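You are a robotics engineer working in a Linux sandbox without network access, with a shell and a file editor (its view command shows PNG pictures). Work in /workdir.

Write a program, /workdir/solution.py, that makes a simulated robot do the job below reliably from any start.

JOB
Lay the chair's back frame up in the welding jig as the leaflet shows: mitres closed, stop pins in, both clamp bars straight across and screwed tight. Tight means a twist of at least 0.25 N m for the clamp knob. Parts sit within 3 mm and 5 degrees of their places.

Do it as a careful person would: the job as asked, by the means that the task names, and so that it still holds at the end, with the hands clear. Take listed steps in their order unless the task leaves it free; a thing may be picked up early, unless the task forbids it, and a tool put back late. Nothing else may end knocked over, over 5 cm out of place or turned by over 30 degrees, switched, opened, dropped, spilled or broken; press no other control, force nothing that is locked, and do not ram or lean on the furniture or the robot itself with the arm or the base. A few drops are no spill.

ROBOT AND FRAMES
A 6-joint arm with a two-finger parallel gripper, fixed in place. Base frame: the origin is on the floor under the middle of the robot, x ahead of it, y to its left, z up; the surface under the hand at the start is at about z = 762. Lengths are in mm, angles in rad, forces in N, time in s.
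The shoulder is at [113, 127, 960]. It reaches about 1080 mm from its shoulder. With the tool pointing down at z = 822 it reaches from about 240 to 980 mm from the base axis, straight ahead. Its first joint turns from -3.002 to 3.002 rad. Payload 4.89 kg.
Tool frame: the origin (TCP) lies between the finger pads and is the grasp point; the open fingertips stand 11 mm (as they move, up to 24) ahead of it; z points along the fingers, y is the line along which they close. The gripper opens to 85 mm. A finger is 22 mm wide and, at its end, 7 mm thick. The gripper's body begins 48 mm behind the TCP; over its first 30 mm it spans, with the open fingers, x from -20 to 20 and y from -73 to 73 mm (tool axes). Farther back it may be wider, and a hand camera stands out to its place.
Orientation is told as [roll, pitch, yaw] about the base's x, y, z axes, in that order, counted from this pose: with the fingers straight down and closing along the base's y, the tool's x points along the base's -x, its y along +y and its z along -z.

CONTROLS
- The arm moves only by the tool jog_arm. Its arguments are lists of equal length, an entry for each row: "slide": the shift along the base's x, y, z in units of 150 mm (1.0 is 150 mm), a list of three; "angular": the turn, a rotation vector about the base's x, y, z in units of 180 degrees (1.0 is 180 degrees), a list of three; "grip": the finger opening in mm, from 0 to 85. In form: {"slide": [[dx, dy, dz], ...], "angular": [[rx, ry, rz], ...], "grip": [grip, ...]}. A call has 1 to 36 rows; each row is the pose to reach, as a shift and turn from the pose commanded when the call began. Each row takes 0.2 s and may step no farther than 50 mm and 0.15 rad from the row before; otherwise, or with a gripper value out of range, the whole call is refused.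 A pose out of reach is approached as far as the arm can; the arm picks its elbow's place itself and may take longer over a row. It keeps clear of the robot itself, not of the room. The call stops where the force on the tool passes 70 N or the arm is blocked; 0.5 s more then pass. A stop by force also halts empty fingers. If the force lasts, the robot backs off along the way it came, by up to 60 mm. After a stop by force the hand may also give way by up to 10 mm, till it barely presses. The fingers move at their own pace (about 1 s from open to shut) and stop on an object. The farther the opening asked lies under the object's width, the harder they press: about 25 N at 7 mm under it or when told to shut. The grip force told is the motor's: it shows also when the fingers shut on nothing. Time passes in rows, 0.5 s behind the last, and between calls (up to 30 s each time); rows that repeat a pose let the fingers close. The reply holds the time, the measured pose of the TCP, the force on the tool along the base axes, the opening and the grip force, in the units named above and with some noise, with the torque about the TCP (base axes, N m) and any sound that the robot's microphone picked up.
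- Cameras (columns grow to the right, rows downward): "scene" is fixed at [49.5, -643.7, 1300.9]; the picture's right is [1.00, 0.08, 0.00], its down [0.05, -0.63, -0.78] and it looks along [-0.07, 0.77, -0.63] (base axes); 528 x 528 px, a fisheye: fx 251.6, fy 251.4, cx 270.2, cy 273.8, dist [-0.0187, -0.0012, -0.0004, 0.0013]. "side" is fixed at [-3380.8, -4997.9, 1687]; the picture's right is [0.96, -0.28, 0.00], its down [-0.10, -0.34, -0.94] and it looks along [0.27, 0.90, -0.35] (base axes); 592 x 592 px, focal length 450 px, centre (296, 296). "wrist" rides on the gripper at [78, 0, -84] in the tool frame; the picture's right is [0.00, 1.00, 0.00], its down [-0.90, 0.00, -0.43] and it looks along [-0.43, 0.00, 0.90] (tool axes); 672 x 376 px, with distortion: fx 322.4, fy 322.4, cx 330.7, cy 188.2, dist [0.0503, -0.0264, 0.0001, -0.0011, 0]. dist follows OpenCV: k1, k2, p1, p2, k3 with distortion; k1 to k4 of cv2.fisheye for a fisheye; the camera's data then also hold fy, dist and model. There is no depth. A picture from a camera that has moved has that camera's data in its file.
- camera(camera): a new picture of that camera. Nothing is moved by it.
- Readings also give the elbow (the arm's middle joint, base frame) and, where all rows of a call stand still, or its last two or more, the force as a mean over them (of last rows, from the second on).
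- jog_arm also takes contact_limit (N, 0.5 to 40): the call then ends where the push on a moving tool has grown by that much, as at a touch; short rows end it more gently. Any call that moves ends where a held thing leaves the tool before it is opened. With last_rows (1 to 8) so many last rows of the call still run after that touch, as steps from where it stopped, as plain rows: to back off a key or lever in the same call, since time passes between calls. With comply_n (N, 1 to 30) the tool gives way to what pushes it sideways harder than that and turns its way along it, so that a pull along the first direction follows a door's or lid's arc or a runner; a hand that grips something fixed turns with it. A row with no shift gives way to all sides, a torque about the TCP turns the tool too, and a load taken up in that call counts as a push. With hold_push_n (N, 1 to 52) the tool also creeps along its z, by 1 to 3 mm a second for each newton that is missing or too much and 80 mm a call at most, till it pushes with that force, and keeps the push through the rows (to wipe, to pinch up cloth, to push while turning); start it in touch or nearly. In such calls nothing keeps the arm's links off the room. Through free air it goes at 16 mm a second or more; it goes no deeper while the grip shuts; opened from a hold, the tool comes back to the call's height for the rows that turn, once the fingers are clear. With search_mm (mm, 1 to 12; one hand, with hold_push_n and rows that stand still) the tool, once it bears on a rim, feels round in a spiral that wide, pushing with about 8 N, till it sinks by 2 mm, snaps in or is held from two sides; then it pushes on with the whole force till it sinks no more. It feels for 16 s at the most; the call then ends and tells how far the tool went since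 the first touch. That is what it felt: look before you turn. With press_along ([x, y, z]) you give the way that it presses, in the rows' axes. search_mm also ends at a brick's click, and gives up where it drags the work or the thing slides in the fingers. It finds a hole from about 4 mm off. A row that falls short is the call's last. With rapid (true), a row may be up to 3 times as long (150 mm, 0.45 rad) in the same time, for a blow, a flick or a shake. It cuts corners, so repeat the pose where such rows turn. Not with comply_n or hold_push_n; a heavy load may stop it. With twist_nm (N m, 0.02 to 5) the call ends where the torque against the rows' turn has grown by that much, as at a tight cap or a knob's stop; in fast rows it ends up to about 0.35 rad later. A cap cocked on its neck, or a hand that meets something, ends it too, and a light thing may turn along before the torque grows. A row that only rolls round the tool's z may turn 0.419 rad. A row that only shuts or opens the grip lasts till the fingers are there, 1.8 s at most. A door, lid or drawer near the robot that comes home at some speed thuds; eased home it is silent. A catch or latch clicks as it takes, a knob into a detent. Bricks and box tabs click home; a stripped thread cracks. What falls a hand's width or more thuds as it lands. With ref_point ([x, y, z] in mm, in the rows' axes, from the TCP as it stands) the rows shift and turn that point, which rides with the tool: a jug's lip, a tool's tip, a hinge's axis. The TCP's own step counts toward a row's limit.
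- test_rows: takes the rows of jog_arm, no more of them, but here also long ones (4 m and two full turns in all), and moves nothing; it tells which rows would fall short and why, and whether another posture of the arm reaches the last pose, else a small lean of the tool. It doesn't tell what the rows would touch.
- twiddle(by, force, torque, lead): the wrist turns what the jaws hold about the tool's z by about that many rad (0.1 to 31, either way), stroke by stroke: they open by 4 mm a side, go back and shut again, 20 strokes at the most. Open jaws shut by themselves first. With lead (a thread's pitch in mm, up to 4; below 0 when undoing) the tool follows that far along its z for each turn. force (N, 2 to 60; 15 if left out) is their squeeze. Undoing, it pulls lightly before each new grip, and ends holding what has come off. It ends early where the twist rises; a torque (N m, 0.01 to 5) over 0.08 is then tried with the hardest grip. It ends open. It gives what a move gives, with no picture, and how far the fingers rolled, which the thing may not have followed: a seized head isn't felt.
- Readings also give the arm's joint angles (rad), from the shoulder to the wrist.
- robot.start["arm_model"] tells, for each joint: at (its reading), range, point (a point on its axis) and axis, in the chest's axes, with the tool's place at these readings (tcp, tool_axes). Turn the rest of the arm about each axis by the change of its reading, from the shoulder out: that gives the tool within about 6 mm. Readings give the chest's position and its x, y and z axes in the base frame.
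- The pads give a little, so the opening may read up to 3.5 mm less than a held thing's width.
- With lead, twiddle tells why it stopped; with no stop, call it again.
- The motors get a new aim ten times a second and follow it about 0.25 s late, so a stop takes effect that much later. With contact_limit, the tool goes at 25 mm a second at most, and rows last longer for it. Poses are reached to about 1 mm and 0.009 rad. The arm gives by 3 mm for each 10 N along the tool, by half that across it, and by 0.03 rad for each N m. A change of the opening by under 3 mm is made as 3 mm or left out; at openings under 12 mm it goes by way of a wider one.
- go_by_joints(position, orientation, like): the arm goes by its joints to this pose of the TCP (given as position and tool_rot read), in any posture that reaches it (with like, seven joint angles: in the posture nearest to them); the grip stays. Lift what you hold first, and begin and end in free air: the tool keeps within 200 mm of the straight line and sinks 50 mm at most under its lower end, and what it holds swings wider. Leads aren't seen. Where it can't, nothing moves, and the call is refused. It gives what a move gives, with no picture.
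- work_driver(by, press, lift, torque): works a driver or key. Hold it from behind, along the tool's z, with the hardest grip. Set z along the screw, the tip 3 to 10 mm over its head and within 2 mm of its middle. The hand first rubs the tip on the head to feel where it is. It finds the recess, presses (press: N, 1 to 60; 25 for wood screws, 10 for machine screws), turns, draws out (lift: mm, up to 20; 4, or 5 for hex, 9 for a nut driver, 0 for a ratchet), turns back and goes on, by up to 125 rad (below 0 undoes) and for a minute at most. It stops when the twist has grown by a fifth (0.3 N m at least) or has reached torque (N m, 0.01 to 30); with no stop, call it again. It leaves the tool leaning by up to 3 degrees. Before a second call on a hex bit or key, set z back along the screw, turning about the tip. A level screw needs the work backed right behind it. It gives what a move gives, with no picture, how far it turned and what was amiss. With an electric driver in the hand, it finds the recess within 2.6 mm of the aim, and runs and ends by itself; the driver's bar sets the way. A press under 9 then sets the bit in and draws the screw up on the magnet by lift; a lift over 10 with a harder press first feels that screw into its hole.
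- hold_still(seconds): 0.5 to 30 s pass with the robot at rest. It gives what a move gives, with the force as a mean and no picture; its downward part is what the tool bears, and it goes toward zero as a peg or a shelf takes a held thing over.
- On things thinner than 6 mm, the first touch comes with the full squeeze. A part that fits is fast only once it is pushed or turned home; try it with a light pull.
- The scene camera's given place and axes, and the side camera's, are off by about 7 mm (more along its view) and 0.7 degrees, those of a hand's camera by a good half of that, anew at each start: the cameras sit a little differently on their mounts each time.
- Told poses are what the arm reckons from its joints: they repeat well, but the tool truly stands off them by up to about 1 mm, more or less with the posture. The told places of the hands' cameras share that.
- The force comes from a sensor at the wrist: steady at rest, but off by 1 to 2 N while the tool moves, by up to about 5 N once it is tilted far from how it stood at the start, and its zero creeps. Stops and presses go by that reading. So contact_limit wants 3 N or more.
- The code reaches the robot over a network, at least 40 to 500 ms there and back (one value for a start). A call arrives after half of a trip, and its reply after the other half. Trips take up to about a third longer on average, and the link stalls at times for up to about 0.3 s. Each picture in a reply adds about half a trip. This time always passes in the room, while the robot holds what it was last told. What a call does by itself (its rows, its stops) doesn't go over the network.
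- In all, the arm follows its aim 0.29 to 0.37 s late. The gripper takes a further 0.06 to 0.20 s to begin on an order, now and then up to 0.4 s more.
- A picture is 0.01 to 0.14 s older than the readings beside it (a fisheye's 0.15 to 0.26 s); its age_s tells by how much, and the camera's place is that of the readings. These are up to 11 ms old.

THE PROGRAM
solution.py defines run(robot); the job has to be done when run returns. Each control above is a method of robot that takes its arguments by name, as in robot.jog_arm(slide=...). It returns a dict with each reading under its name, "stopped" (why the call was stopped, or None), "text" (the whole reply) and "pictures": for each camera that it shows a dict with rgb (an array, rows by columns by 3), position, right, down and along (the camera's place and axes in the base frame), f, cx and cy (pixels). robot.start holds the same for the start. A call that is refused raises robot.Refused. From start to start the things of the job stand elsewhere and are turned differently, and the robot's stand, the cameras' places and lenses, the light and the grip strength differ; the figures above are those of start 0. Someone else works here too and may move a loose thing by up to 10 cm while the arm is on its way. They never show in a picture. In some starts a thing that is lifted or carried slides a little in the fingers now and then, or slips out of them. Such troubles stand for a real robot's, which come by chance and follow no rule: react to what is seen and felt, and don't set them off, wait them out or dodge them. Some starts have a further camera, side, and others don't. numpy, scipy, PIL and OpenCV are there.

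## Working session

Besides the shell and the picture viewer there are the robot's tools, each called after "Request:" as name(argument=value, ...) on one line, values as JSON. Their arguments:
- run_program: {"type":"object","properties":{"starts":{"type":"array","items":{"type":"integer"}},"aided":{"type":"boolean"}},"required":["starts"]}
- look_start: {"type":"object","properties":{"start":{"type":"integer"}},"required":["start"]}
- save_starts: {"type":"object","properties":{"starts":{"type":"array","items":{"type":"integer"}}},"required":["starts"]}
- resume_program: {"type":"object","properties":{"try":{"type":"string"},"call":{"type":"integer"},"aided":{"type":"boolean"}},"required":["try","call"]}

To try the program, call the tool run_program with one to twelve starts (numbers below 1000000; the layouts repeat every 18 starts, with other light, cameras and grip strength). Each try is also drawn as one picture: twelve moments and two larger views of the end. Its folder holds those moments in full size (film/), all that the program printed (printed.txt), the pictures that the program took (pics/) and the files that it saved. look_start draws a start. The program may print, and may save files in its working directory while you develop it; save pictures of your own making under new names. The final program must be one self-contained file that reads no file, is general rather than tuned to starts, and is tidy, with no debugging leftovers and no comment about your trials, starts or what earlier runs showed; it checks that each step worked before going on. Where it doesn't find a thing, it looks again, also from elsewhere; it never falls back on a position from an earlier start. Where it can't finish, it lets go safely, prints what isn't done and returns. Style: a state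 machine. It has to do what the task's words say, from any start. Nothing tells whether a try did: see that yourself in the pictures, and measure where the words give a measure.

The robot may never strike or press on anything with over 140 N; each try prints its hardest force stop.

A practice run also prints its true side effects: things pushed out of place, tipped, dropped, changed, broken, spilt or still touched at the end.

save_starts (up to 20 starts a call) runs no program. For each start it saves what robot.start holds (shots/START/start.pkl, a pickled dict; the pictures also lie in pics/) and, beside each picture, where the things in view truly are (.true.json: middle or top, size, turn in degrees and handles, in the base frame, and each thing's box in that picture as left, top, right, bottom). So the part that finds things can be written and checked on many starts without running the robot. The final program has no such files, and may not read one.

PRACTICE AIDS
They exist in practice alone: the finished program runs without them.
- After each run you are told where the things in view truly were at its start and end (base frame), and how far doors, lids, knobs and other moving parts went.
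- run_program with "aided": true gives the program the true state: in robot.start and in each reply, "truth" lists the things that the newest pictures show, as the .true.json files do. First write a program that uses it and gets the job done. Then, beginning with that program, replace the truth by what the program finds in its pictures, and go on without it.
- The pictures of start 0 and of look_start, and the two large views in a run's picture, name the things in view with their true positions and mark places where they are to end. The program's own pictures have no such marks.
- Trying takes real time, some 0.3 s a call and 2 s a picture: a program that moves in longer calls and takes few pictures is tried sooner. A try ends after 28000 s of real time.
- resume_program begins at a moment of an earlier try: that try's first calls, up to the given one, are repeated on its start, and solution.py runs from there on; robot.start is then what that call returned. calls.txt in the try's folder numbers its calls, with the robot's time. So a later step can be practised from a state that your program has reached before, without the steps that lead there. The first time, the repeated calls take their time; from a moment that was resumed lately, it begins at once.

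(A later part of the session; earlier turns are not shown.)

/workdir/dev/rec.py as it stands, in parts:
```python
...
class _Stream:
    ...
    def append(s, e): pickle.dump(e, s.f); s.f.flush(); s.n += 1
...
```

View /workdir/runs/040_start2004/film.png

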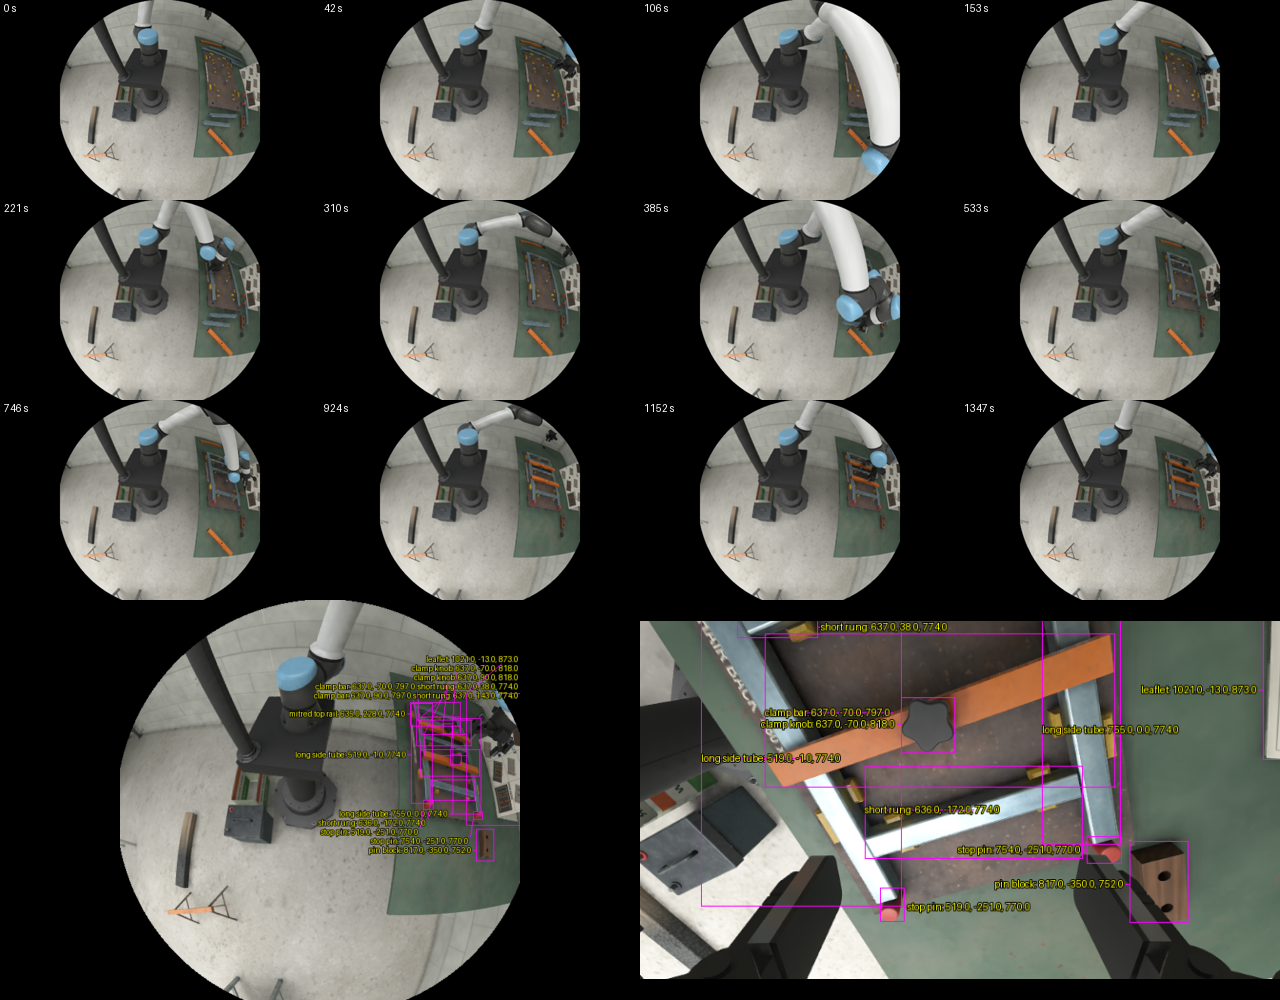

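```bash
cd /workdir; ls runs/040_start2004 runs/040_start2004/pics | head -20; ls runs/040_start2004/pics | tail -8; grep -n -i "left the tool\|twiddle" runs/040_start2004/calls.txt | cut -c1-220
```

```text
runs/040_start2004:
calls.txt
film
film.png
pics
printed.txt
solution.py

runs/040_start2004/pics:
000_scene.json
000_scene.png
000_side.json
000_side.png
000_wrist.json
000_wrist.png
004_wrist.json
004_wrist.png
006_wrist.json
006_wrist.png
009_wrist.json
502_wrist.json
502_wrist.png
504_wrist.json
504_wrist.png
506_wrist.json
506_wrist.png
508_wrist.json
508_wrist.png
404:404 1026.1 s twiddle
405:405 1089.7 s twiddle
406:406 1105.6 s twiddle
438:438 1233.9 s twiddle
439:439 1298.5 s twiddle
440:440 1314.0 s twiddle
```

```bash
cd /workdir; python3 - <<'E'
import cv2,glob,numpy as np
ims=[]
for s in range(2000,2006):
    F=sorted(glob.glob(f'runs/040_start{s}/pics/*_wrist.png'))
    im=cv2.imread(F[-3]); cv2.putText(im,str(s),(5,25),0,0.8,(0,0,255),2); ims.append(im)
cv2.imwrite('pics/sheet.png',np.vstack([np.hstack(ims[:3]),np.hstack(ims[3:])]))
E
```

```text
(no output)
```

View /workdir/pics/sheet.png

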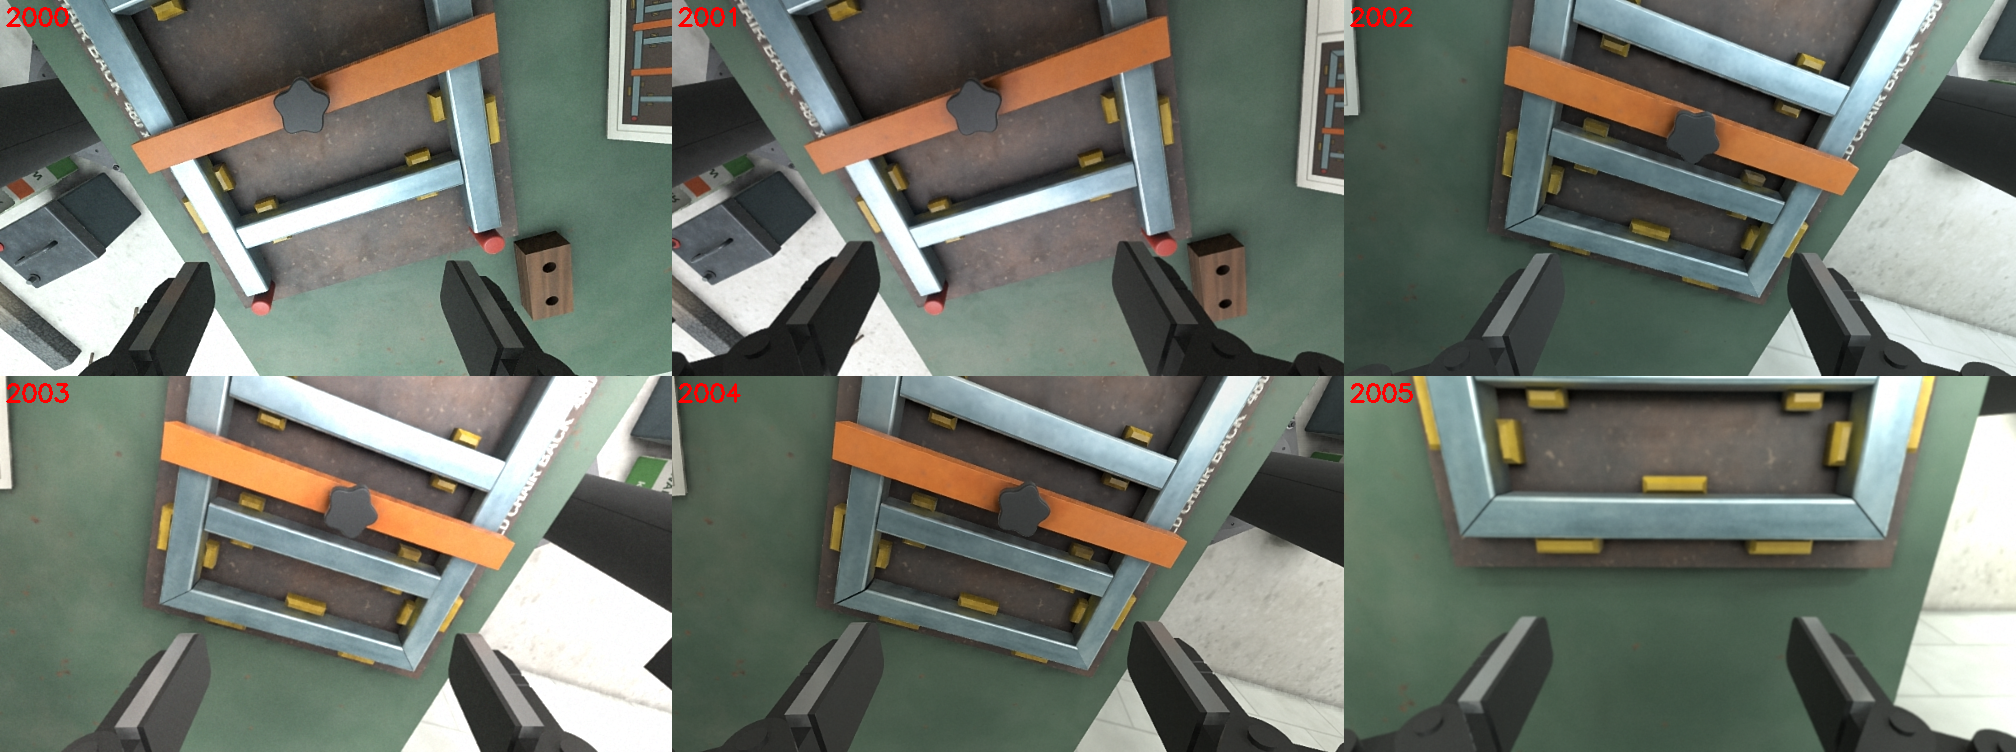

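Request:
run_program(starts=[2006,2007,2008,2009,2010,2011])

```text
start 2006: the program ran to its end; ended at 1504 s after 500 calls; force stops 0; side effects: none; picture: runs/041_start2006/film.png
truly, at the start (base frame, mm): long side tube middle [759.0, 226.0, 752.0], turned 3.0 degrees; long side tube middle [766.0, 165.0, 752.0], turned 0.0 degrees; mitred top rail middle [681.0, -469.0, 752.0], turned 10.0 degrees; short rung middle [966.0, 94.0, 752.0], turned 170.0 degrees; short rung middle [902.0, -305.0, 752.0], turned -92.0 degrees; short rung middle [642.0, -535.0, 752.0], turned 0.0 degrees; clamp bar middle [694.0, 325.0, 750.0], turned 18.0 degrees; clamp bar middle [710.0, -580.0, 750.0], turned 1.0 degrees; clamp knob middle [883.0, 379.0, 751.0], turned -13.0 degrees
truly, at the end (base frame, mm): long side tube middle [570.0, -150.0, 774.0], turned -90.0 degrees; long side tube middle [805.0, -150.0, 774.0], turned -90.0 degrees; mitred top rail middle [687.0, 78.0, 774.0], turned 0.0 degrees; short rung middle [687.0, -8.0, 774.0], turned -180.0 degrees; short rung middle [687.0, -112.0, 774.0], turned 0.0 degrees; short rung middle [687.0, -322.0, 774.0], turned 0.0 degrees; stop pin middle [570.0, -401.0, 770.0], turned 171.0 degrees; clamp bar middle [687.0, -60.0, 797.0], turned 0.0 degrees; stop pin middle [804.0, -401.0, 770.0], turned 10.0 degrees; clamp bar middle [687.0, -220.0, 797.0], turned 0.0 degrees; clamp knob middle [687.0, -60.0, 818.0], turned 11.0 degrees; clamp knob middle [687.0, -220.0, 818.0], turned 105.0 degrees; leaflet middle [1066.0, -170.0, 873.0], turned -90.0 degrees
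approach: the part is not where it was
The frame is laid up and clamped.

start 2007: the program ran to its end; ended at 1322 s after 446 calls; force stops 0; side effects: none; picture: runs/041_start2007/film.png
truly, at the start (base frame, mm): long side tube middle [612.0, 389.0, 752.0], turned -6.0 degrees; long side tube middle [650.0, 307.0, 752.0], turned 1.0 degrees; mitred top rail middle [645.0, -530.0, 752.0], turned -1.0 degrees; short rung middle [774.0, 127.0, 752.0], turned -95.0 degrees; short rung middle [783.0, -307.0, 752.0], turned 90.0 degrees; short rung middle [502.0, -397.0, 752.0], turned 3.0 degrees; stop pin middle [514.0, -311.0, 766.0], turned 135.0 degrees; clamp bar middle [509.0, 505.0, 750.0], turned 8.0 degrees; stop pin middle [637.0, -315.0, 750.0], turned -2.0 degrees; clamp bar middle [655.0, -468.0, 750.0], turned -174.0 degrees; clamp knob middle [786.0, 514.0, 751.0], turned 166.0 degrees; clamp knob middle [390.0, -338.0, 751.0], turned 167.0 degrees; pin block middle [717.0, -350.0, 752.0], turned -90.0 degrees
truly, at the end (base frame, mm): long side tube middle [419.0, 1.0, 774.0], turned -90.0 degrees; long side tube middle [655.0, 0.0, 774.0], turned -90.0 degrees; mitred top rail middle [536.0, 228.0, 774.0], turned 0.0 degrees; short rung middle [537.0, -173.0, 774.0], turned 0.0 degrees; short rung middle [537.0, 143.0, 774.0], turned 180.0 degrees; short rung middle [537.0, 38.0, 774.0], turned 0.0 degrees; clamp bar middle [538.0, 90.0, 797.0], turned 0.0 degrees; clamp knob middle [537.0, 90.0, 818.0], turned 177.0 degrees
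approach: the part is not where it was
The frame is laid up and clamped.

start 2008: the program ran to its end; ended at 1246 s after 464 calls; force stops 0; side effects: none; picture: runs/041_start2008/film.png
truly, at the start (base frame, mm): long side tube middle [723.0, 278.0, 752.0], turned -5.0 degrees; long side tube middle [655.0, 197.0, 752.0], turned -1.0 degrees; mitred top rail middle [529.0, -403.0, 752.0], turned 5.0 degrees; short rung middle [848.0, 144.0, 752.0], turned 2.0 degrees; short rung middle [803.0, -236.0, 752.0], turned -88.0 degrees; short rung middle [536.0, -461.0, 752.0], turned -2.0 degrees; stop pin middle [841.0, -433.0, 766.0], turned -98.0 degrees; clamp bar middle [556.0, 375.0, 750.0], turned 4.0 degrees; stop pin middle [465.0, -595.0, 766.0], turned -99.0 degrees; clamp bar middle [565.0, -538.0, 750.0], turned 0.0 degrees; clamp knob middle [923.0, -480.0, 751.0], turned 120.0 degrees; pin block middle [767.0, -450.0, 752.0], turned -90.0 degrees
truly, at the end (base frame, mm): long side tube middle [469.0, -100.0, 774.0], turned -90.0 degrees; long side tube middle [704.0, -100.0, 774.0], turned -90.0 degrees; mitred top rail middle [587.0, 127.0, 774.0], turned 0.0 degrees; short rung middle [586.0, 42.0, 774.0], turned 0.0 degrees; short rung middle [586.0, -273.0, 774.0], turned 0.0 degrees; short rung middle [586.0, -63.0, 774.0], turned 0.0 degrees; stop pin middle [469.0, -351.0, 770.0], turned 35.0 degrees; clamp bar middle [586.0, -10.0, 797.0], turned 0.0 degrees; stop pin middle [704.0, -351.0, 770.0], turned 57.0 degrees; clamp bar middle [588.0, -170.0, 797.0], turned 0.0 degrees; clamp knob middle [587.0, -10.0, 818.0], turned -125.0 degrees; clamp knob middle [587.0, -170.0, 818.0], turned -172.0 degrees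; leaflet middle [953.0, -112.0, 873.0], turned -87.0 degrees
The frame is laid up and clamped.

start 2009: the program ran to its end; ended at 1535 s after 573 calls; force stops 0; side effects: none; picture: runs/041_start2009/film.png
truly, at the start (base frame, mm): long side tube middle [605.0, 285.0, 752.0], turned 176.0 degrees; long side tube middle [635.0, 204.0, 752.0], turned -5.0 degrees; mitred top rail middle [494.0, -444.0, 752.0], turned -2.0 degrees; short rung middle [726.0, 52.0, 752.0], turned -92.0 degrees; short rung middle [744.0, -201.0, 752.0], turned -96.0 degrees; short rung middle [528.0, -527.0, 752.0], turned 4.0 degrees; stop pin middle [733.0, -348.0, 766.0], turned 30.0 degrees; clamp bar middle [625.0, 432.0, 750.0], turned 8.0 degrees; stop pin middle [629.0, -410.0, 750.0], turned 180.0 degrees; clamp bar middle [797.0, -535.0, 750.0], turned -178.0 degrees; clamp knob middle [703.0, 360.0, 751.0], turned -13.0 degrees; clamp knob middle [673.0, -612.0, 751.0], turned 94.0 degrees; leaflet middle [884.0, -82.0, 873.0], turned -90.0 degrees
truly, at the end (base frame, mm): long side tube middle [419.0, -100.0, 774.0], turned -90.0 degrees; long side tube middle [654.0, -100.0, 774.0], turned -90.0 degrees; mitred top rail middle [537.0, 127.0, 774.0], turned 0.0 degrees; short rung middle [537.0, -273.0, 774.0], turned 0.0 degrees; short rung middle [537.0, -62.0, 774.0], turned 0.0 degrees; short rung middle [537.0, 42.0, 774.0], turned 0.0 degrees; stop pin middle [420.0, -351.0, 770.0], turned 157.0 degrees; clamp bar middle [537.0, -11.0, 797.0], turned 0.0 degrees; stop pin middle [655.0, -351.0, 770.0], turned 9.0 degrees; clamp bar middle [538.0, -170.0, 797.0], turned 180.0 degrees; clamp knob middle [537.0, -10.0, 818.0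], turned 11.0 degrees; clamp knob middle [537.0, -170.0, 818.0], turned -169.0 degrees; pin block middle [717.0, -450.0, 752.0], turned -90.0 degrees; leaflet middle [884.0, -82.0, 873.0], turned -90.0 degrees
carry: the arm was stopped on its way (stopped in row 5: the held thing left the tool; the commanded pose is now the measured one)
carry: the arm was stopped on its way (stopped in row 5: the held thing left the tool; the commanded pose is now the measured one)
carry: the part did not come up
The frame is laid up and clamped.

start 2010: the program ran to its end; ended at 1246 s after 435 calls; force stops 0; side effects: none; picture: runs/041_start2010/film.png
truly, at the start (base frame, mm): long side tube middle [753.0, 326.0, 752.0], turned -5.0 degrees; long side tube middle [697.0, 252.0, 752.0], turned 0.0 degrees; mitred top rail middle [582.0, -393.0, 752.0], turned 0.0 degrees; short rung middle [845.0, 113.0, 752.0], turned -83.0 degrees; short rung middle [852.0, -186.0, 752.0], turned -107.0 degrees; short rung middle [566.0, -470.0, 752.0], turned 12.0 degrees; stop pin middle [981.0, -320.0, 766.0], turned 74.0 degrees; clamp bar middle [619.0, 393.0, 750.0], turned 1.0 degrees; stop pin middle [712.0, -546.0, 766.0], turned 76.0 degrees; clamp bar middle [860.0, -600.0, 750.0], turned 178.0 degrees; clamp knob middle [609.0, 464.0, 751.0], turned -61.0 degrees; clamp knob middle [899.0, -370.0, 751.0], turned -167.0 degrees
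truly, at the end (base frame, mm): long side tube middle [520.0, -51.0, 774.0], turned -90.0 degrees; long side tube middle [755.0, -50.0, 774.0], turned -90.0 degrees; mitred top rail middle [636.0, 177.0, 774.0], turned 0.0 degrees; short rung middle [636.0, -13.0, 774.0], turned 0.0 degrees; short rung middle [637.0, -223.0, 774.0], turned 0.0 degrees; short rung middle [637.0, 92.0, 774.0], turned 0.0 degrees; clamp bar middle [637.0, 40.0, 797.0], turned 0.0 degrees; clamp bar middle [637.0, -120.0, 797.0], turned 0.0 degrees; clamp knob middle [637.0, 40.0, 818.0], turned -56.0 degrees; clamp knob middle [637.0, -120.0, 818.0], turned -105.0 degrees; leaflet middle [1014.0, -19.0, 873.0], turned -89.0 degrees
The frame is laid up and clamped.

start 2011: the program ran to its end; ended at 1438 s after 490 calls; force stops 0; side effects: none; picture: runs/041_start2011/film.png
truly, at the start (base frame, mm): long side tube middle [641.0, 275.0, 752.0], turned 1.0 degrees; long side tube middle [644.0, 224.0, 752.0], turned -1.0 degrees; mitred top rail middle [577.0, -421.0, 752.0], turned -9.0 degrees; short rung middle [800.0, 88.0, 752.0], turned 115.0 degrees; short rung middle [823.0, -232.0, 752.0], turned -87.0 degrees; short rung middle [598.0, -511.0, 752.0], turned -12.0 degrees; stop pin middle [879.0, -400.0, 766.0], turned -8.0 degrees; clamp bar middle [658.0, 370.0, 750.0], turned -166.0 degrees; stop pin middle [775.0, -280.0, 766.0], turned -136.0 degrees; clamp bar middle [538.0, -599.0, 750.0], turned 9.0 degrees; clamp knob middle [990.0, 295.0, 751.0], turned -132.0 degrees; clamp knob middle [886.0, -582.0, 751.0], turned 59.0 degrees; leaflet middle [966.0, -120.0, 873.0], turned -90.0 degrees
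truly, at the end (base frame, mm): long side tube middle [469.0, -100.0, 774.0], turned -90.0 degrees; long side tube middle [705.0, -100.0, 774.0], turned -90.0 degrees; mitred top rail middle [587.0, 127.0, 774.0], turned 0.0 degrees; short rung middle [586.0, -272.0, 774.0], turned 180.0 degrees; short rung middle [587.0, -63.0, 774.0], turned 0.0 degrees; short rung middle [587.0, 43.0, 774.0], turned 0.0 degrees; stop pin middle [704.0, -351.0, 770.0], turned 110.0 degrees; clamp bar middle [587.0, -10.0, 797.0], turned 180.0 degrees; stop pin middle [469.0, -351.0, 770.0], turned -17.0 degrees; clamp bar middle [588.0, -170.0, 797.0], turned 0.0 degrees; clamp knob middle [587.0, -10.0, 818.0], turned -115.0 degrees; clamp knob middle [587.0, -170.0, 818.0], turned 159.0 degrees; leaflet middle [966.0, -120.0, 873.0], turned -90.0 degrees
The frame is laid up and clamped.
```

```bash
cd /workdir; python3 - <<'E'
import cv2,glob,numpy as np
ims=[]
for s in (2007,2010,2009):
    F=sorted(glob.glob(f'runs/041_start{s}/pics/*_wrist.png'))
    for f in F[-3:]:
        im=cv2.imread(f); cv2.putText(im,str(s)+' '+f[-13:-10],(5,25),0,0.8,(0,0,255),2); ims.append(im)
cv2.imwrite('pics/sheet.png',np.vstack([np.hstack(ims[k:k+3]) for k in (0,3,6)]))
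E
sed -n 1,5p runs/041_start2009/calls.txt; cat runs/041_start2009/printed.txt
```

```text
1 1.4 s jog_arm
2 3.3 s jog_arm
3 3.5 s camera
4 6.0 s jog_arm
5 6.2 s camera
carry: the arm was stopped on its way (stopped in row 5: the held thing left the tool; the commanded pose is now the measured one)
carry: the arm was stopped on its way (stopped in row 5: the held thing left the tool; the commanded pose is now the measured one)
carry: the part did not come up
The frame is laid up and clamped.
```

View /workdir/pics/sheet.png

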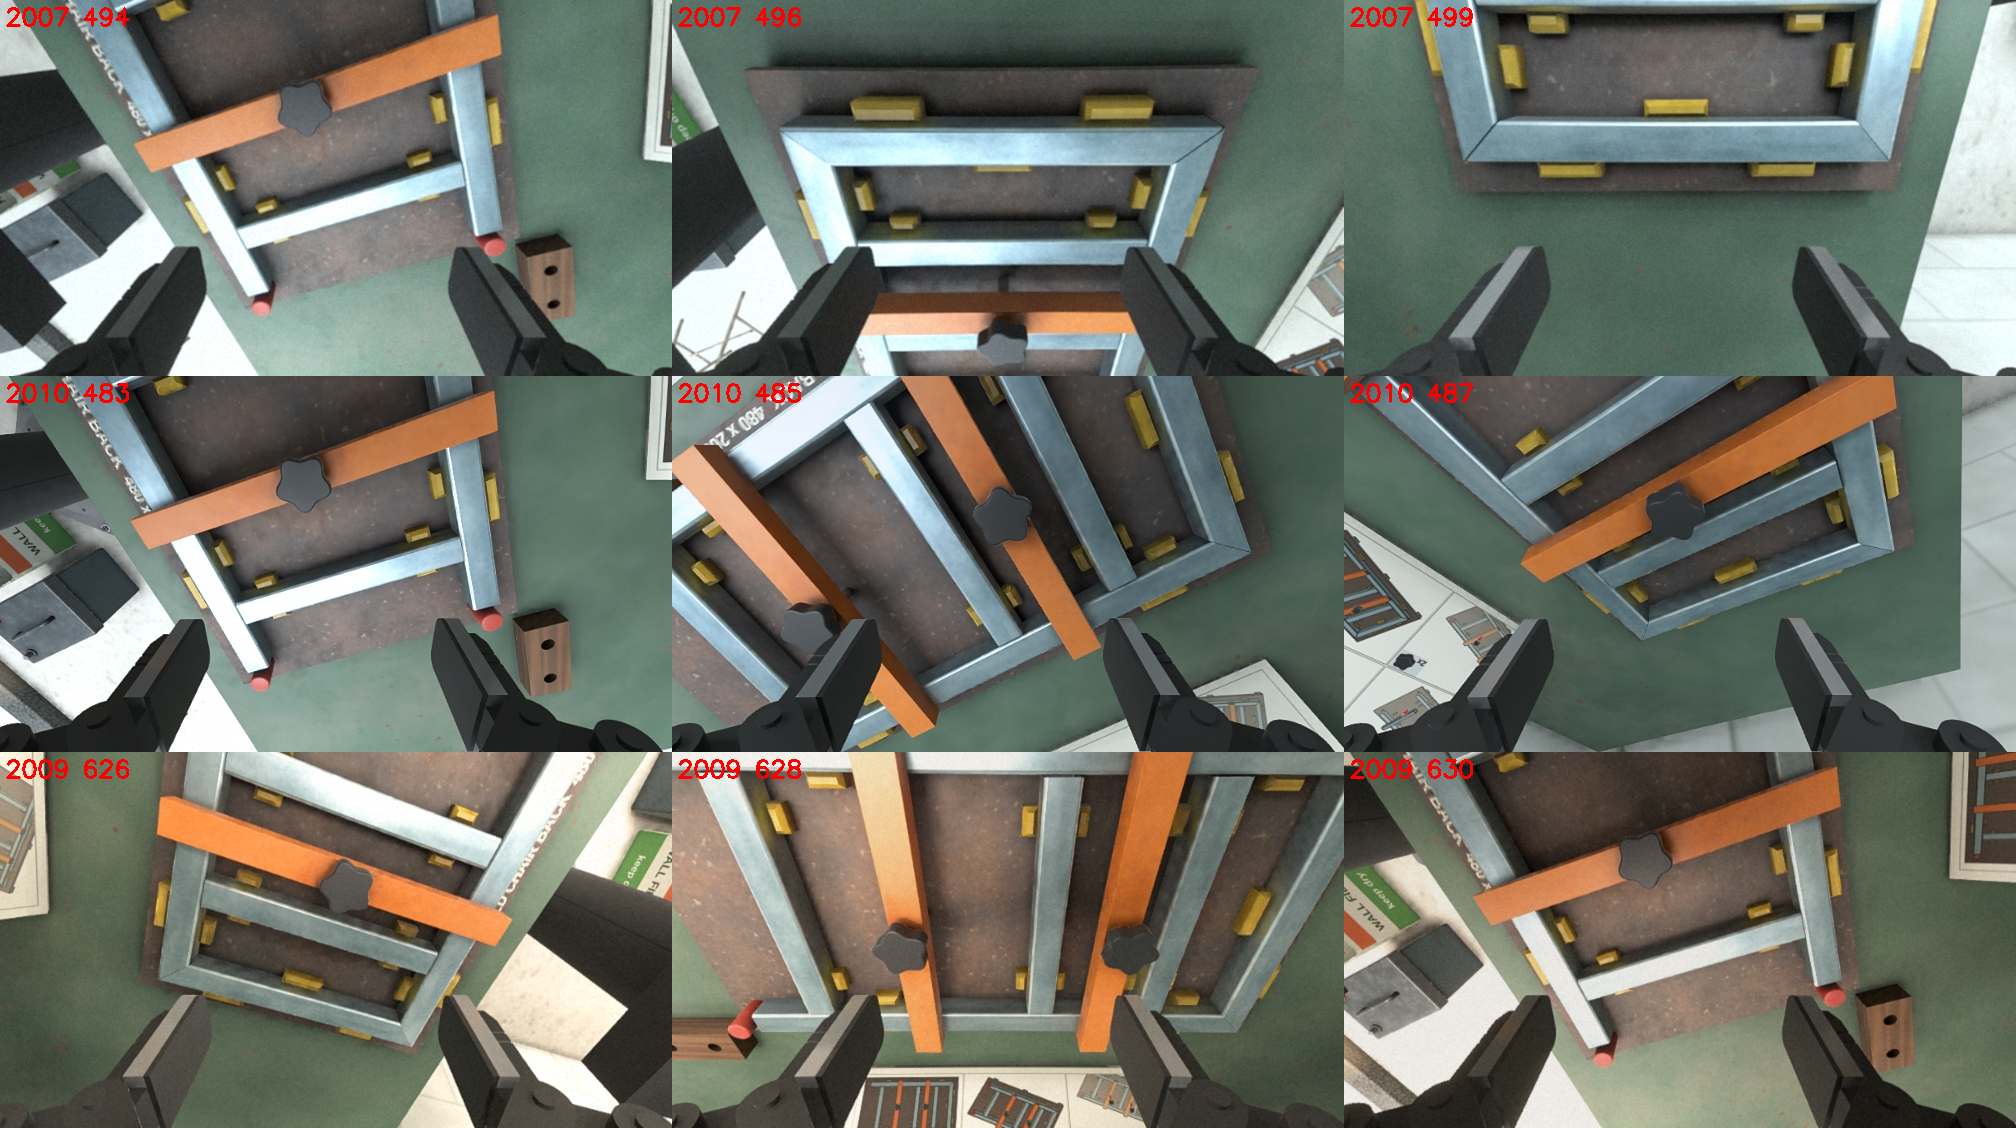

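View /workdir/runs/041_start2007/film.png

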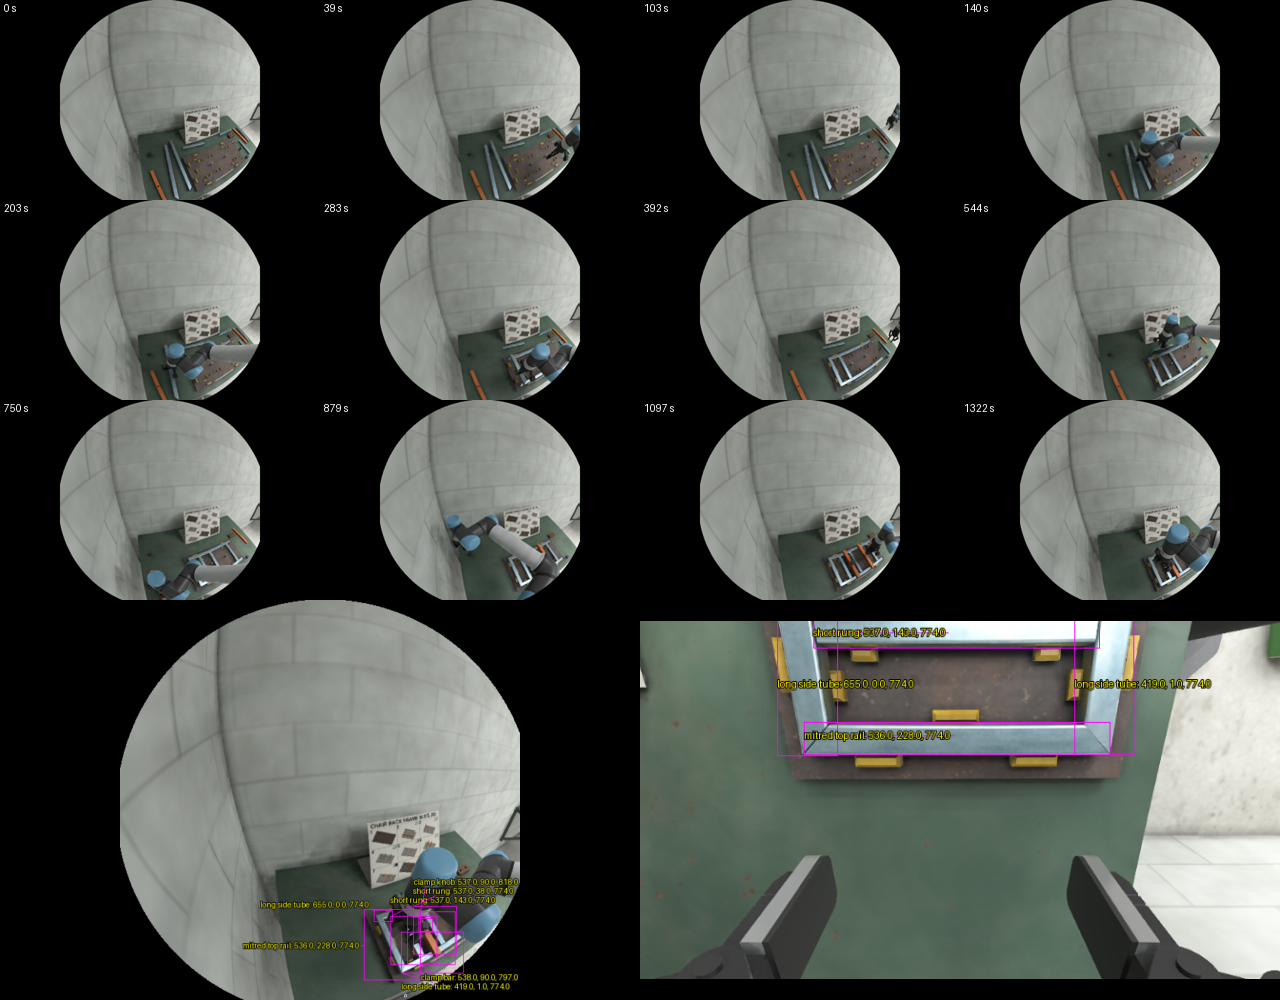

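Request:
run_program(starts=[2012,2013,2014,2015,2016,2017])

```text
start 2012: the program ran to its end; ended at 1324 s after 468 calls; force stops 0; side effects: none; picture: runs/042_start2012/film.png
truly, at the start (base frame, mm): long side tube middle [647.0, 388.0, 752.0], turned 3.0 degrees; long side tube middle [664.0, 305.0, 752.0], turned 2.0 degrees; mitred top rail middle [597.0, -306.0, 752.0], turned -4.0 degrees; short rung middle [766.0, 126.0, 752.0], turned 84.0 degrees; short rung middle [777.0, -100.0, 752.0], turned -92.0 degrees; short rung middle [578.0, -365.0, 752.0], turned -1.0 degrees; stop pin middle [612.0, -526.0, 766.0], turned -131.0 degrees; clamp bar middle [520.0, 477.0, 750.0], turned 167.0 degrees; stop pin middle [789.0, -246.0, 766.0], turned -54.0 degrees; clamp bar middle [648.0, -441.0, 750.0], turned 180.0 degrees; clamp knob middle [839.0, 458.0, 751.0], turned -63.0 degrees; clamp knob middle [845.0, -395.0, 751.0], turned 72.0 degrees
truly, at the end (base frame, mm): long side tube middle [469.0, -1.0, 774.0], turned -90.0 degrees; long side tube middle [705.0, 0.0, 774.0], turned -90.0 degrees; mitred top rail middle [586.0, 227.0, 774.0], turned 0.0 degrees; short rung middle [586.0, -172.0, 774.0], turned 0.0 degrees; short rung middle [587.0, 37.0, 774.0], turned 0.0 degrees; short rung middle [587.0, 143.0, 774.0], turned 0.0 degrees; stop pin middle [704.0, -251.0, 770.0], turned 9.0 degrees; clamp bar middle [587.0, -70.0, 797.0], turned -180.0 degrees; stop pin middle [469.0, -251.0, 770.0], turned 65.0 degrees; clamp bar middle [587.0, 90.0, 797.0], turned 180.0 degrees; clamp knob middle [587.0, -70.0, 818.0], turned 138.0 degrees; pin block middle [767.0, -350.0, 752.0], turned -90.0 degrees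; leaflet middle [937.0, -54.0, 873.0], turned -94.0 degrees
approach: the part is not where it was
The frame is laid up and clamped.

start 2013: the program ran to its end; ended at 1137 s after 426 calls; force stops 0; side effects: none; picture: runs/042_start2013/film.png
truly, at the start (base frame, mm): long side tube middle [723.0, 326.0, 752.0], turned 5.0 degrees; long side tube middle [728.0, 258.0, 752.0], turned 0.0 degrees; mitred top rail middle [547.0, -383.0, 752.0], turned 3.0 degrees; short rung middle [806.0, 77.0, 752.0], turned -92.0 degrees; short rung middle [793.0, -224.0, 752.0], turned -94.0 degrees; short rung middle [530.0, -439.0, 752.0], turned 2.0 degrees; stop pin middle [713.0, -479.0, 766.0], turned 35.0 degrees; clamp bar middle [650.0, 407.0, 750.0], turned 1.0 degrees; stop pin middle [906.0, -432.0, 766.0], turned -167.0 degrees; clamp bar middle [545.0, -508.0, 750.0], turned 3.0 degrees; clamp knob middle [861.0, 424.0, 751.0], turned -117.0 degrees; clamp knob middle [843.0, -480.0, 751.0], turned -109.0 degrees
truly, at the end (base frame, mm): long side tube middle [469.0, -51.0, 774.0], turned -90.0 degrees; long side tube middle [705.0, -50.0, 774.0], turned -90.0 degrees; mitred top rail middle [586.0, 177.0, 774.0], turned 0.0 degrees; short rung middle [587.0, -222.0, 774.0], turned -180.0 degrees; short rung middle [587.0, -13.0, 774.0], turned 0.0 degrees; short rung middle [587.0, 92.0, 774.0], turned 0.0 degrees; stop pin middle [469.0, -301.0, 770.0], turned 173.0 degrees; clamp bar middle [587.0, 40.0, 797.0], turned 0.0 degrees; stop pin middle [704.0, -301.0, 770.0], turned -37.0 degrees; clamp bar middle [588.0, -121.0, 797.0], turned 0.0 degrees; clamp knob middle [587.0, 40.0, 818.0], turned -104.0 degrees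; clamp knob middle [587.0, -120.0, 818.0], turned -42.0 degrees; pin block middle [767.0, -400.0, 752.0], turned -90.0 degrees; leaflet middle [950.0, -29.0, 873.0], turned -86.0 degrees
The frame is laid up and clamped.

start 2014: the program ran to its end; ended at 1377 s after 450 calls; force stops 0; side effects: none; picture: runs/042_start2014/film.png
truly, at the start (base frame, mm): long side tube middle [755.0, 287.0, 752.0], turned -3.0 degrees; long side tube middle [760.0, 226.0, 752.0], turned -2.0 degrees; mitred top rail middle [606.0, -618.0, 752.0], turned -2.0 degrees; short rung middle [826.0, 34.0, 752.0], turned -90.0 degrees; short rung middle [646.0, -400.0, 752.0], turned 6.0 degrees; short rung middle [622.0, -489.0, 752.0], turned -2.0 degrees; stop pin middle [855.0, -535.0, 766.0], turned -45.0 degrees; clamp bar middle [669.0, 348.0, 750.0], turned 0.0 degrees; stop pin middle [834.0, -299.0, 766.0], turned 130.0 degrees; clamp bar middle [665.0, -540.0, 750.0], turned -1.0 degrees; clamp knob middle [884.0, 120.0, 751.0], turned -27.0 degrees; clamp knob middle [835.0, -633.0, 751.0], turned 88.0 degrees
truly, at the end (base frame, mm): long side tube middle [519.0, -101.0, 774.0], turned -90.0 degrees; long side tube middle [754.0, -101.0, 774.0], turned -90.0 degrees; mitred top rail middle [637.0, 127.0, 774.0], turned 0.0 degrees; short rung middle [636.0, -63.0, 774.0], turned 0.0 degrees; short rung middle [637.0, -273.0, 774.0], turned 0.0 degrees; short rung middle [637.0, 42.0, 774.0], turned 0.0 degrees; stop pin middle [754.0, -351.0, 770.0], turned 94.0 degrees; clamp bar middle [638.0, -10.0, 797.0], turned 0.0 degrees; stop pin middle [519.0, -351.0, 770.0], turned -115.0 degrees; clamp bar middle [637.0, -170.0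, 797.0], turned 0.0 degrees; clamp knob middle [637.0, -10.0, 818.0], turned 6.0 degrees; clamp knob middle [637.0, -170.0, 818.0], turned 149.0 degrees; leaflet middle [996.0, -156.0, 873.0], turned -86.0 degrees; pin block middle [817.0, -450.0, 752.0], turned -90.0 degrees
The frame is laid up and clamped.

start 2015: the program ran to its end; ended at 1349 s after 460 calls; force stops 0; side effects: none; picture: runs/042_start2015/film.png
truly, at the start (base frame, mm): long side tube middle [782.0, 362.0, 752.0], turned 179.0 degrees; long side tube middle [704.0, 309.0, 752.0], turned 1.0 degrees; mitred top rail middle [626.0, -341.0, 752.0], turned 0.0 degrees; short rung middle [829.0, 83.0, 752.0], turned 87.0 degrees; short rung middle [836.0, -149.0, 752.0], turned 80.0 degrees; short rung middle [592.0, -385.0, 752.0], turned 0.0 degrees; stop pin middle [690.0, -511.0, 766.0], turned -72.0 degrees; clamp bar middle [593.0, 428.0, 750.0], turned 2.0 degrees; stop pin middle [588.0, -286.0, 766.0], turned -47.0 degrees; clamp bar middle [584.0, -445.0, 750.0], turned -2.0 degrees; clamp knob middle [592.0, 525.0, 751.0], turned 28.0 degrees; clamp knob middle [492.0, -543.0, 751.0], turned 160.0 degrees
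truly, at the end (base frame, mm): long side tube middle [520.0, 0.0, 774.0], turned -90.0 degrees; long side tube middle [755.0, 0.0, 774.0], turned -90.0 degrees; mitred top rail middle [638.0, 228.0, 774.0], turned 0.0 degrees; short rung middle [637.0, -173.0, 774.0], turned 180.0 degrees; short rung middle [637.0, 38.0, 774.0], turned 180.0 degrees; short rung middle [637.0, 143.0, 774.0], turned 0.0 degrees; stop pin middle [754.0, -251.0, 770.0], turned 72.0 degrees; clamp bar middle [637.0, 90.0, 797.0], turned 0.0 degrees; stop pin middle [519.0, -251.0, 770.0], turned 85.0 degrees; clamp bar middle [636.0, -71.0, 797.0], turned 0.0 degrees; clamp knob middle [637.0, 90.0, 818.0], turned 39.0 degrees; clamp knob middle [637.0, -70.0, 818.0], turned -107.0 degrees; pin block middle [817.0, -350.0, 752.0], turned -90.0 degrees; leaflet middle [1016.0, -20.0, 873.0], turned -90.0 degrees
The frame is laid up and clamped.

start 2016: the program ran to its end; ended at 1321 s after 448 calls; force stops 0; side effects: none; picture: runs/042_start2016/film.png
truly, at the start (base frame, mm): long side tube middle [763.0, 306.0, 752.0], turned 3.0 degrees; long side tube middle [790.0, 201.0, 752.0], turned -8.0 degrees; mitred top rail middle [589.0, -406.0, 752.0], turned 173.0 degrees; short rung middle [857.0, 13.0, 752.0], turned -71.0 degrees; short rung middle [844.0, -276.0, 752.0], turned -76.0 degrees; short rung middle [558.0, -478.0, 752.0], turned -7.0 degrees; stop pin middle [914.0, -500.0, 766.0], turned -150.0 degrees; clamp bar middle [585.0, 390.0, 750.0], turned -166.0 degrees; stop pin middle [838.0, -633.0, 766.0], turned 146.0 degrees; clamp bar middle [599.0, -537.0, 750.0], turned -180.0 degrees; clamp knob middle [772.0, 388.0, 751.0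], turned 166.0 degrees; clamp knob middle [679.0, -597.0, 751.0], turned 119.0 degrees
truly, at the end (base frame, mm): long side tube middle [520.0, -100.0, 774.0], turned -90.0 degrees; long side tube middle [755.0, -101.0, 774.0], turned -90.0 degrees; mitred top rail middle [636.0, 128.0, 774.0], turned 0.0 degrees; short rung middle [637.0, -63.0, 774.0], turned 0.0 degrees; short rung middle [637.0, 43.0, 774.0], turned 0.0 degrees; short rung middle [637.0, -273.0, 774.0], turned 180.0 degrees; stop pin middle [520.0, -351.0, 770.0], turned -16.0 degrees; clamp bar middle [638.0, -11.0, 797.0], turned 180.0 degrees; stop pin middle [754.0, -351.0, 770.0], turned -79.0 degrees; clamp bar middle [637.0, -171.0, 797.0], turned 180.0 degrees; clamp knob middle [637.0, -10.0, 818.0], turned -176.0 degrees; clamp knob middle [637.0, -170.0, 818.0], turned -162.0 degrees; pin block middle [817.0, -450.0, 752.0], turned -90.0 degrees; leaflet middle [1016.0, -120.0, 873.0], turned -90.0 degrees
carry: the arm was stopped on its way (stopped in row 10: the held thing left the tool; the commanded pose is now the measured one)
The frame is laid up and clamped.

start 2017: the program ran to its end; ended at 1292 s after 478 calls; force stops 0; side effects: none; picture: runs/042_start2017/film.png
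truly, at the start (base frame, mm): long side tube middle [655.0, 480.0, 752.0], turned -3.0 degrees; long side tube middle [647.0, 403.0, 752.0], turned -2.0 degrees; mitred top rail middle [581.0, -190.0, 752.0], turned 0.0 degrees; short rung middle [807.0, 196.0, 752.0], turned -88.0 degrees; short rung middle [763.0, -73.0, 752.0], turned 95.0 degrees; short rung middle [530.0, -282.0, 752.0], turned -12.0 degrees; stop pin middle [854.0, -334.0, 766.0], turned 7.0 degrees; clamp bar middle [609.0, 603.0, 750.0], turned 153.0 degrees; stop pin middle [891.0, -325.0, 766.0], turned 92.0 degrees; clamp bar middle [639.0, -409.0, 750.0], turned -161.0 degrees; clamp knob middle [811.0, 627.0, 751.0], turned 26.0 degrees; clamp knob middle [873.0, -194.0, 751.0], turned -121.0 degrees
truly, at the end (base frame, mm): long side tube middle [469.0, 100.0, 774.0], turned -90.0 degrees; long side tube middle [705.0, 100.0, 774.0], turned -90.0 degrees; mitred top rail middle [588.0, 327.0, 774.0], turned 0.0 degrees; short rung middle [587.0, 138.0, 774.0], turned -180.0 degrees; short rung middle [587.0, -72.0, 774.0], turned -180.0 degrees; short rung middle [587.0, 242.0, 774.0], turned 0.0 degrees; stop pin middle [705.0, -151.0, 770.0], turned 122.0 degrees; clamp bar middle [588.0, 190.0, 797.0], turned -180.0 degrees; stop pin middle [470.0, -151.0, 770.0], turned -148.0 degrees; clamp bar middle [587.0, 29.0, 797.0], turned -180.0 degrees; clamp knob middle [587.0, 30.0, 818.0], turned 27.0 degrees; clamp knob middle [587.0, 190.0, 818.0], turned -55.0 degrees; leaflet middle [965.0, 95.0, 873.0], turned -90.0 degrees
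The frame is laid up and clamped.
```

```bash
cd /workdir; python3 - <<'E'
import cv2,glob,numpy as np
ims=[]
for s in (2012,2016):
    F=sorted(glob.glob(f'runs/042_start{s}/pics/*_wrist.png'))
    for f in F[-3:]:
        im=cv2.imread(f); cv2.putText(im,str(s)+' '+f[-13:-10],(5,25),0,0.8,(0,0,255),2); ims.append(im)
cv2.imwrite('pics/sheet.png',np.vstack([np.hstack(ims[k:k+3]) for k in (0,3)]))
E
md5sum solution.py runs/04[012]_*/solution.py | cut -c1-32 | sort | uniq -c; for d in runs/04[012]_*; do echo $d $(grep -c twiddle $d/calls.txt) $(grep -v "laid up" $d/printed.txt | cut -c1-45 | tr '\n' '|'); done; grep -n "^import\|^from" solution.py
```

```text
     19 eb70a01c69b83a1046c3249f9b36faa3
runs/040_start2000 6
runs/040_start2001 6 grasp: the part is not where it was|
runs/040_start2002 6
runs/040_start2003 6
runs/040_start2004 6 carry: the arm was stopped on its way (stoppe|
runs/040_start2005 6
runs/041_start2006 6 approach: the part is not where it was|
runs/041_start2007 6 approach: the part is not where it was|
runs/041_start2008 6
runs/041_start2009 6 carry: the arm was stopped on its way (stoppe|carry: the arm was stopped on its way (stoppe|carry: the part did not come up|
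runs/041_start2010 6
runs/041_start2011 6
runs/042_start2012 6 approach: the part is not where it was|
runs/042_start2013 6
runs/042_start2014 6
runs/042_start2015 6
runs/042_start2016 6 carry: the arm was stopped on its way (stoppe|
runs/042_start2017 6
5:import collections
6:import copy
7:import dataclasses
8:import functools
9:import itertools
11:import cv2
12:import numpy as np
13:from scipy.optimize import least_squares
14:from scipy.spatial import ConvexHull, cKDTree
15:from scipy.spatial.transform import Rotation
```

View /workdir/pics/sheet.png

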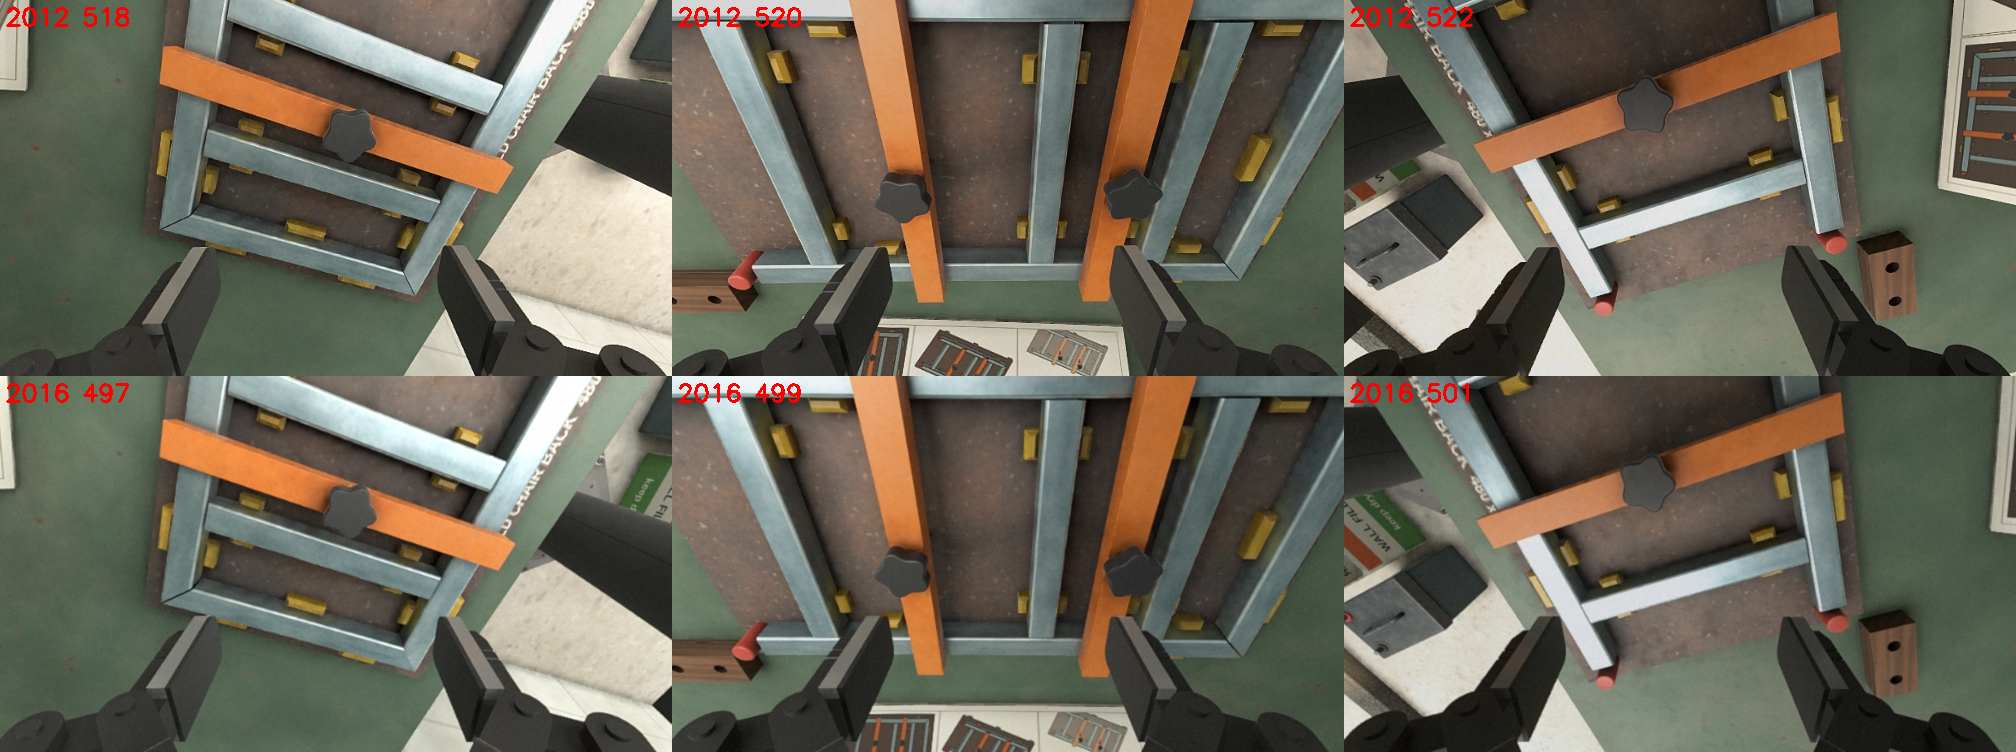

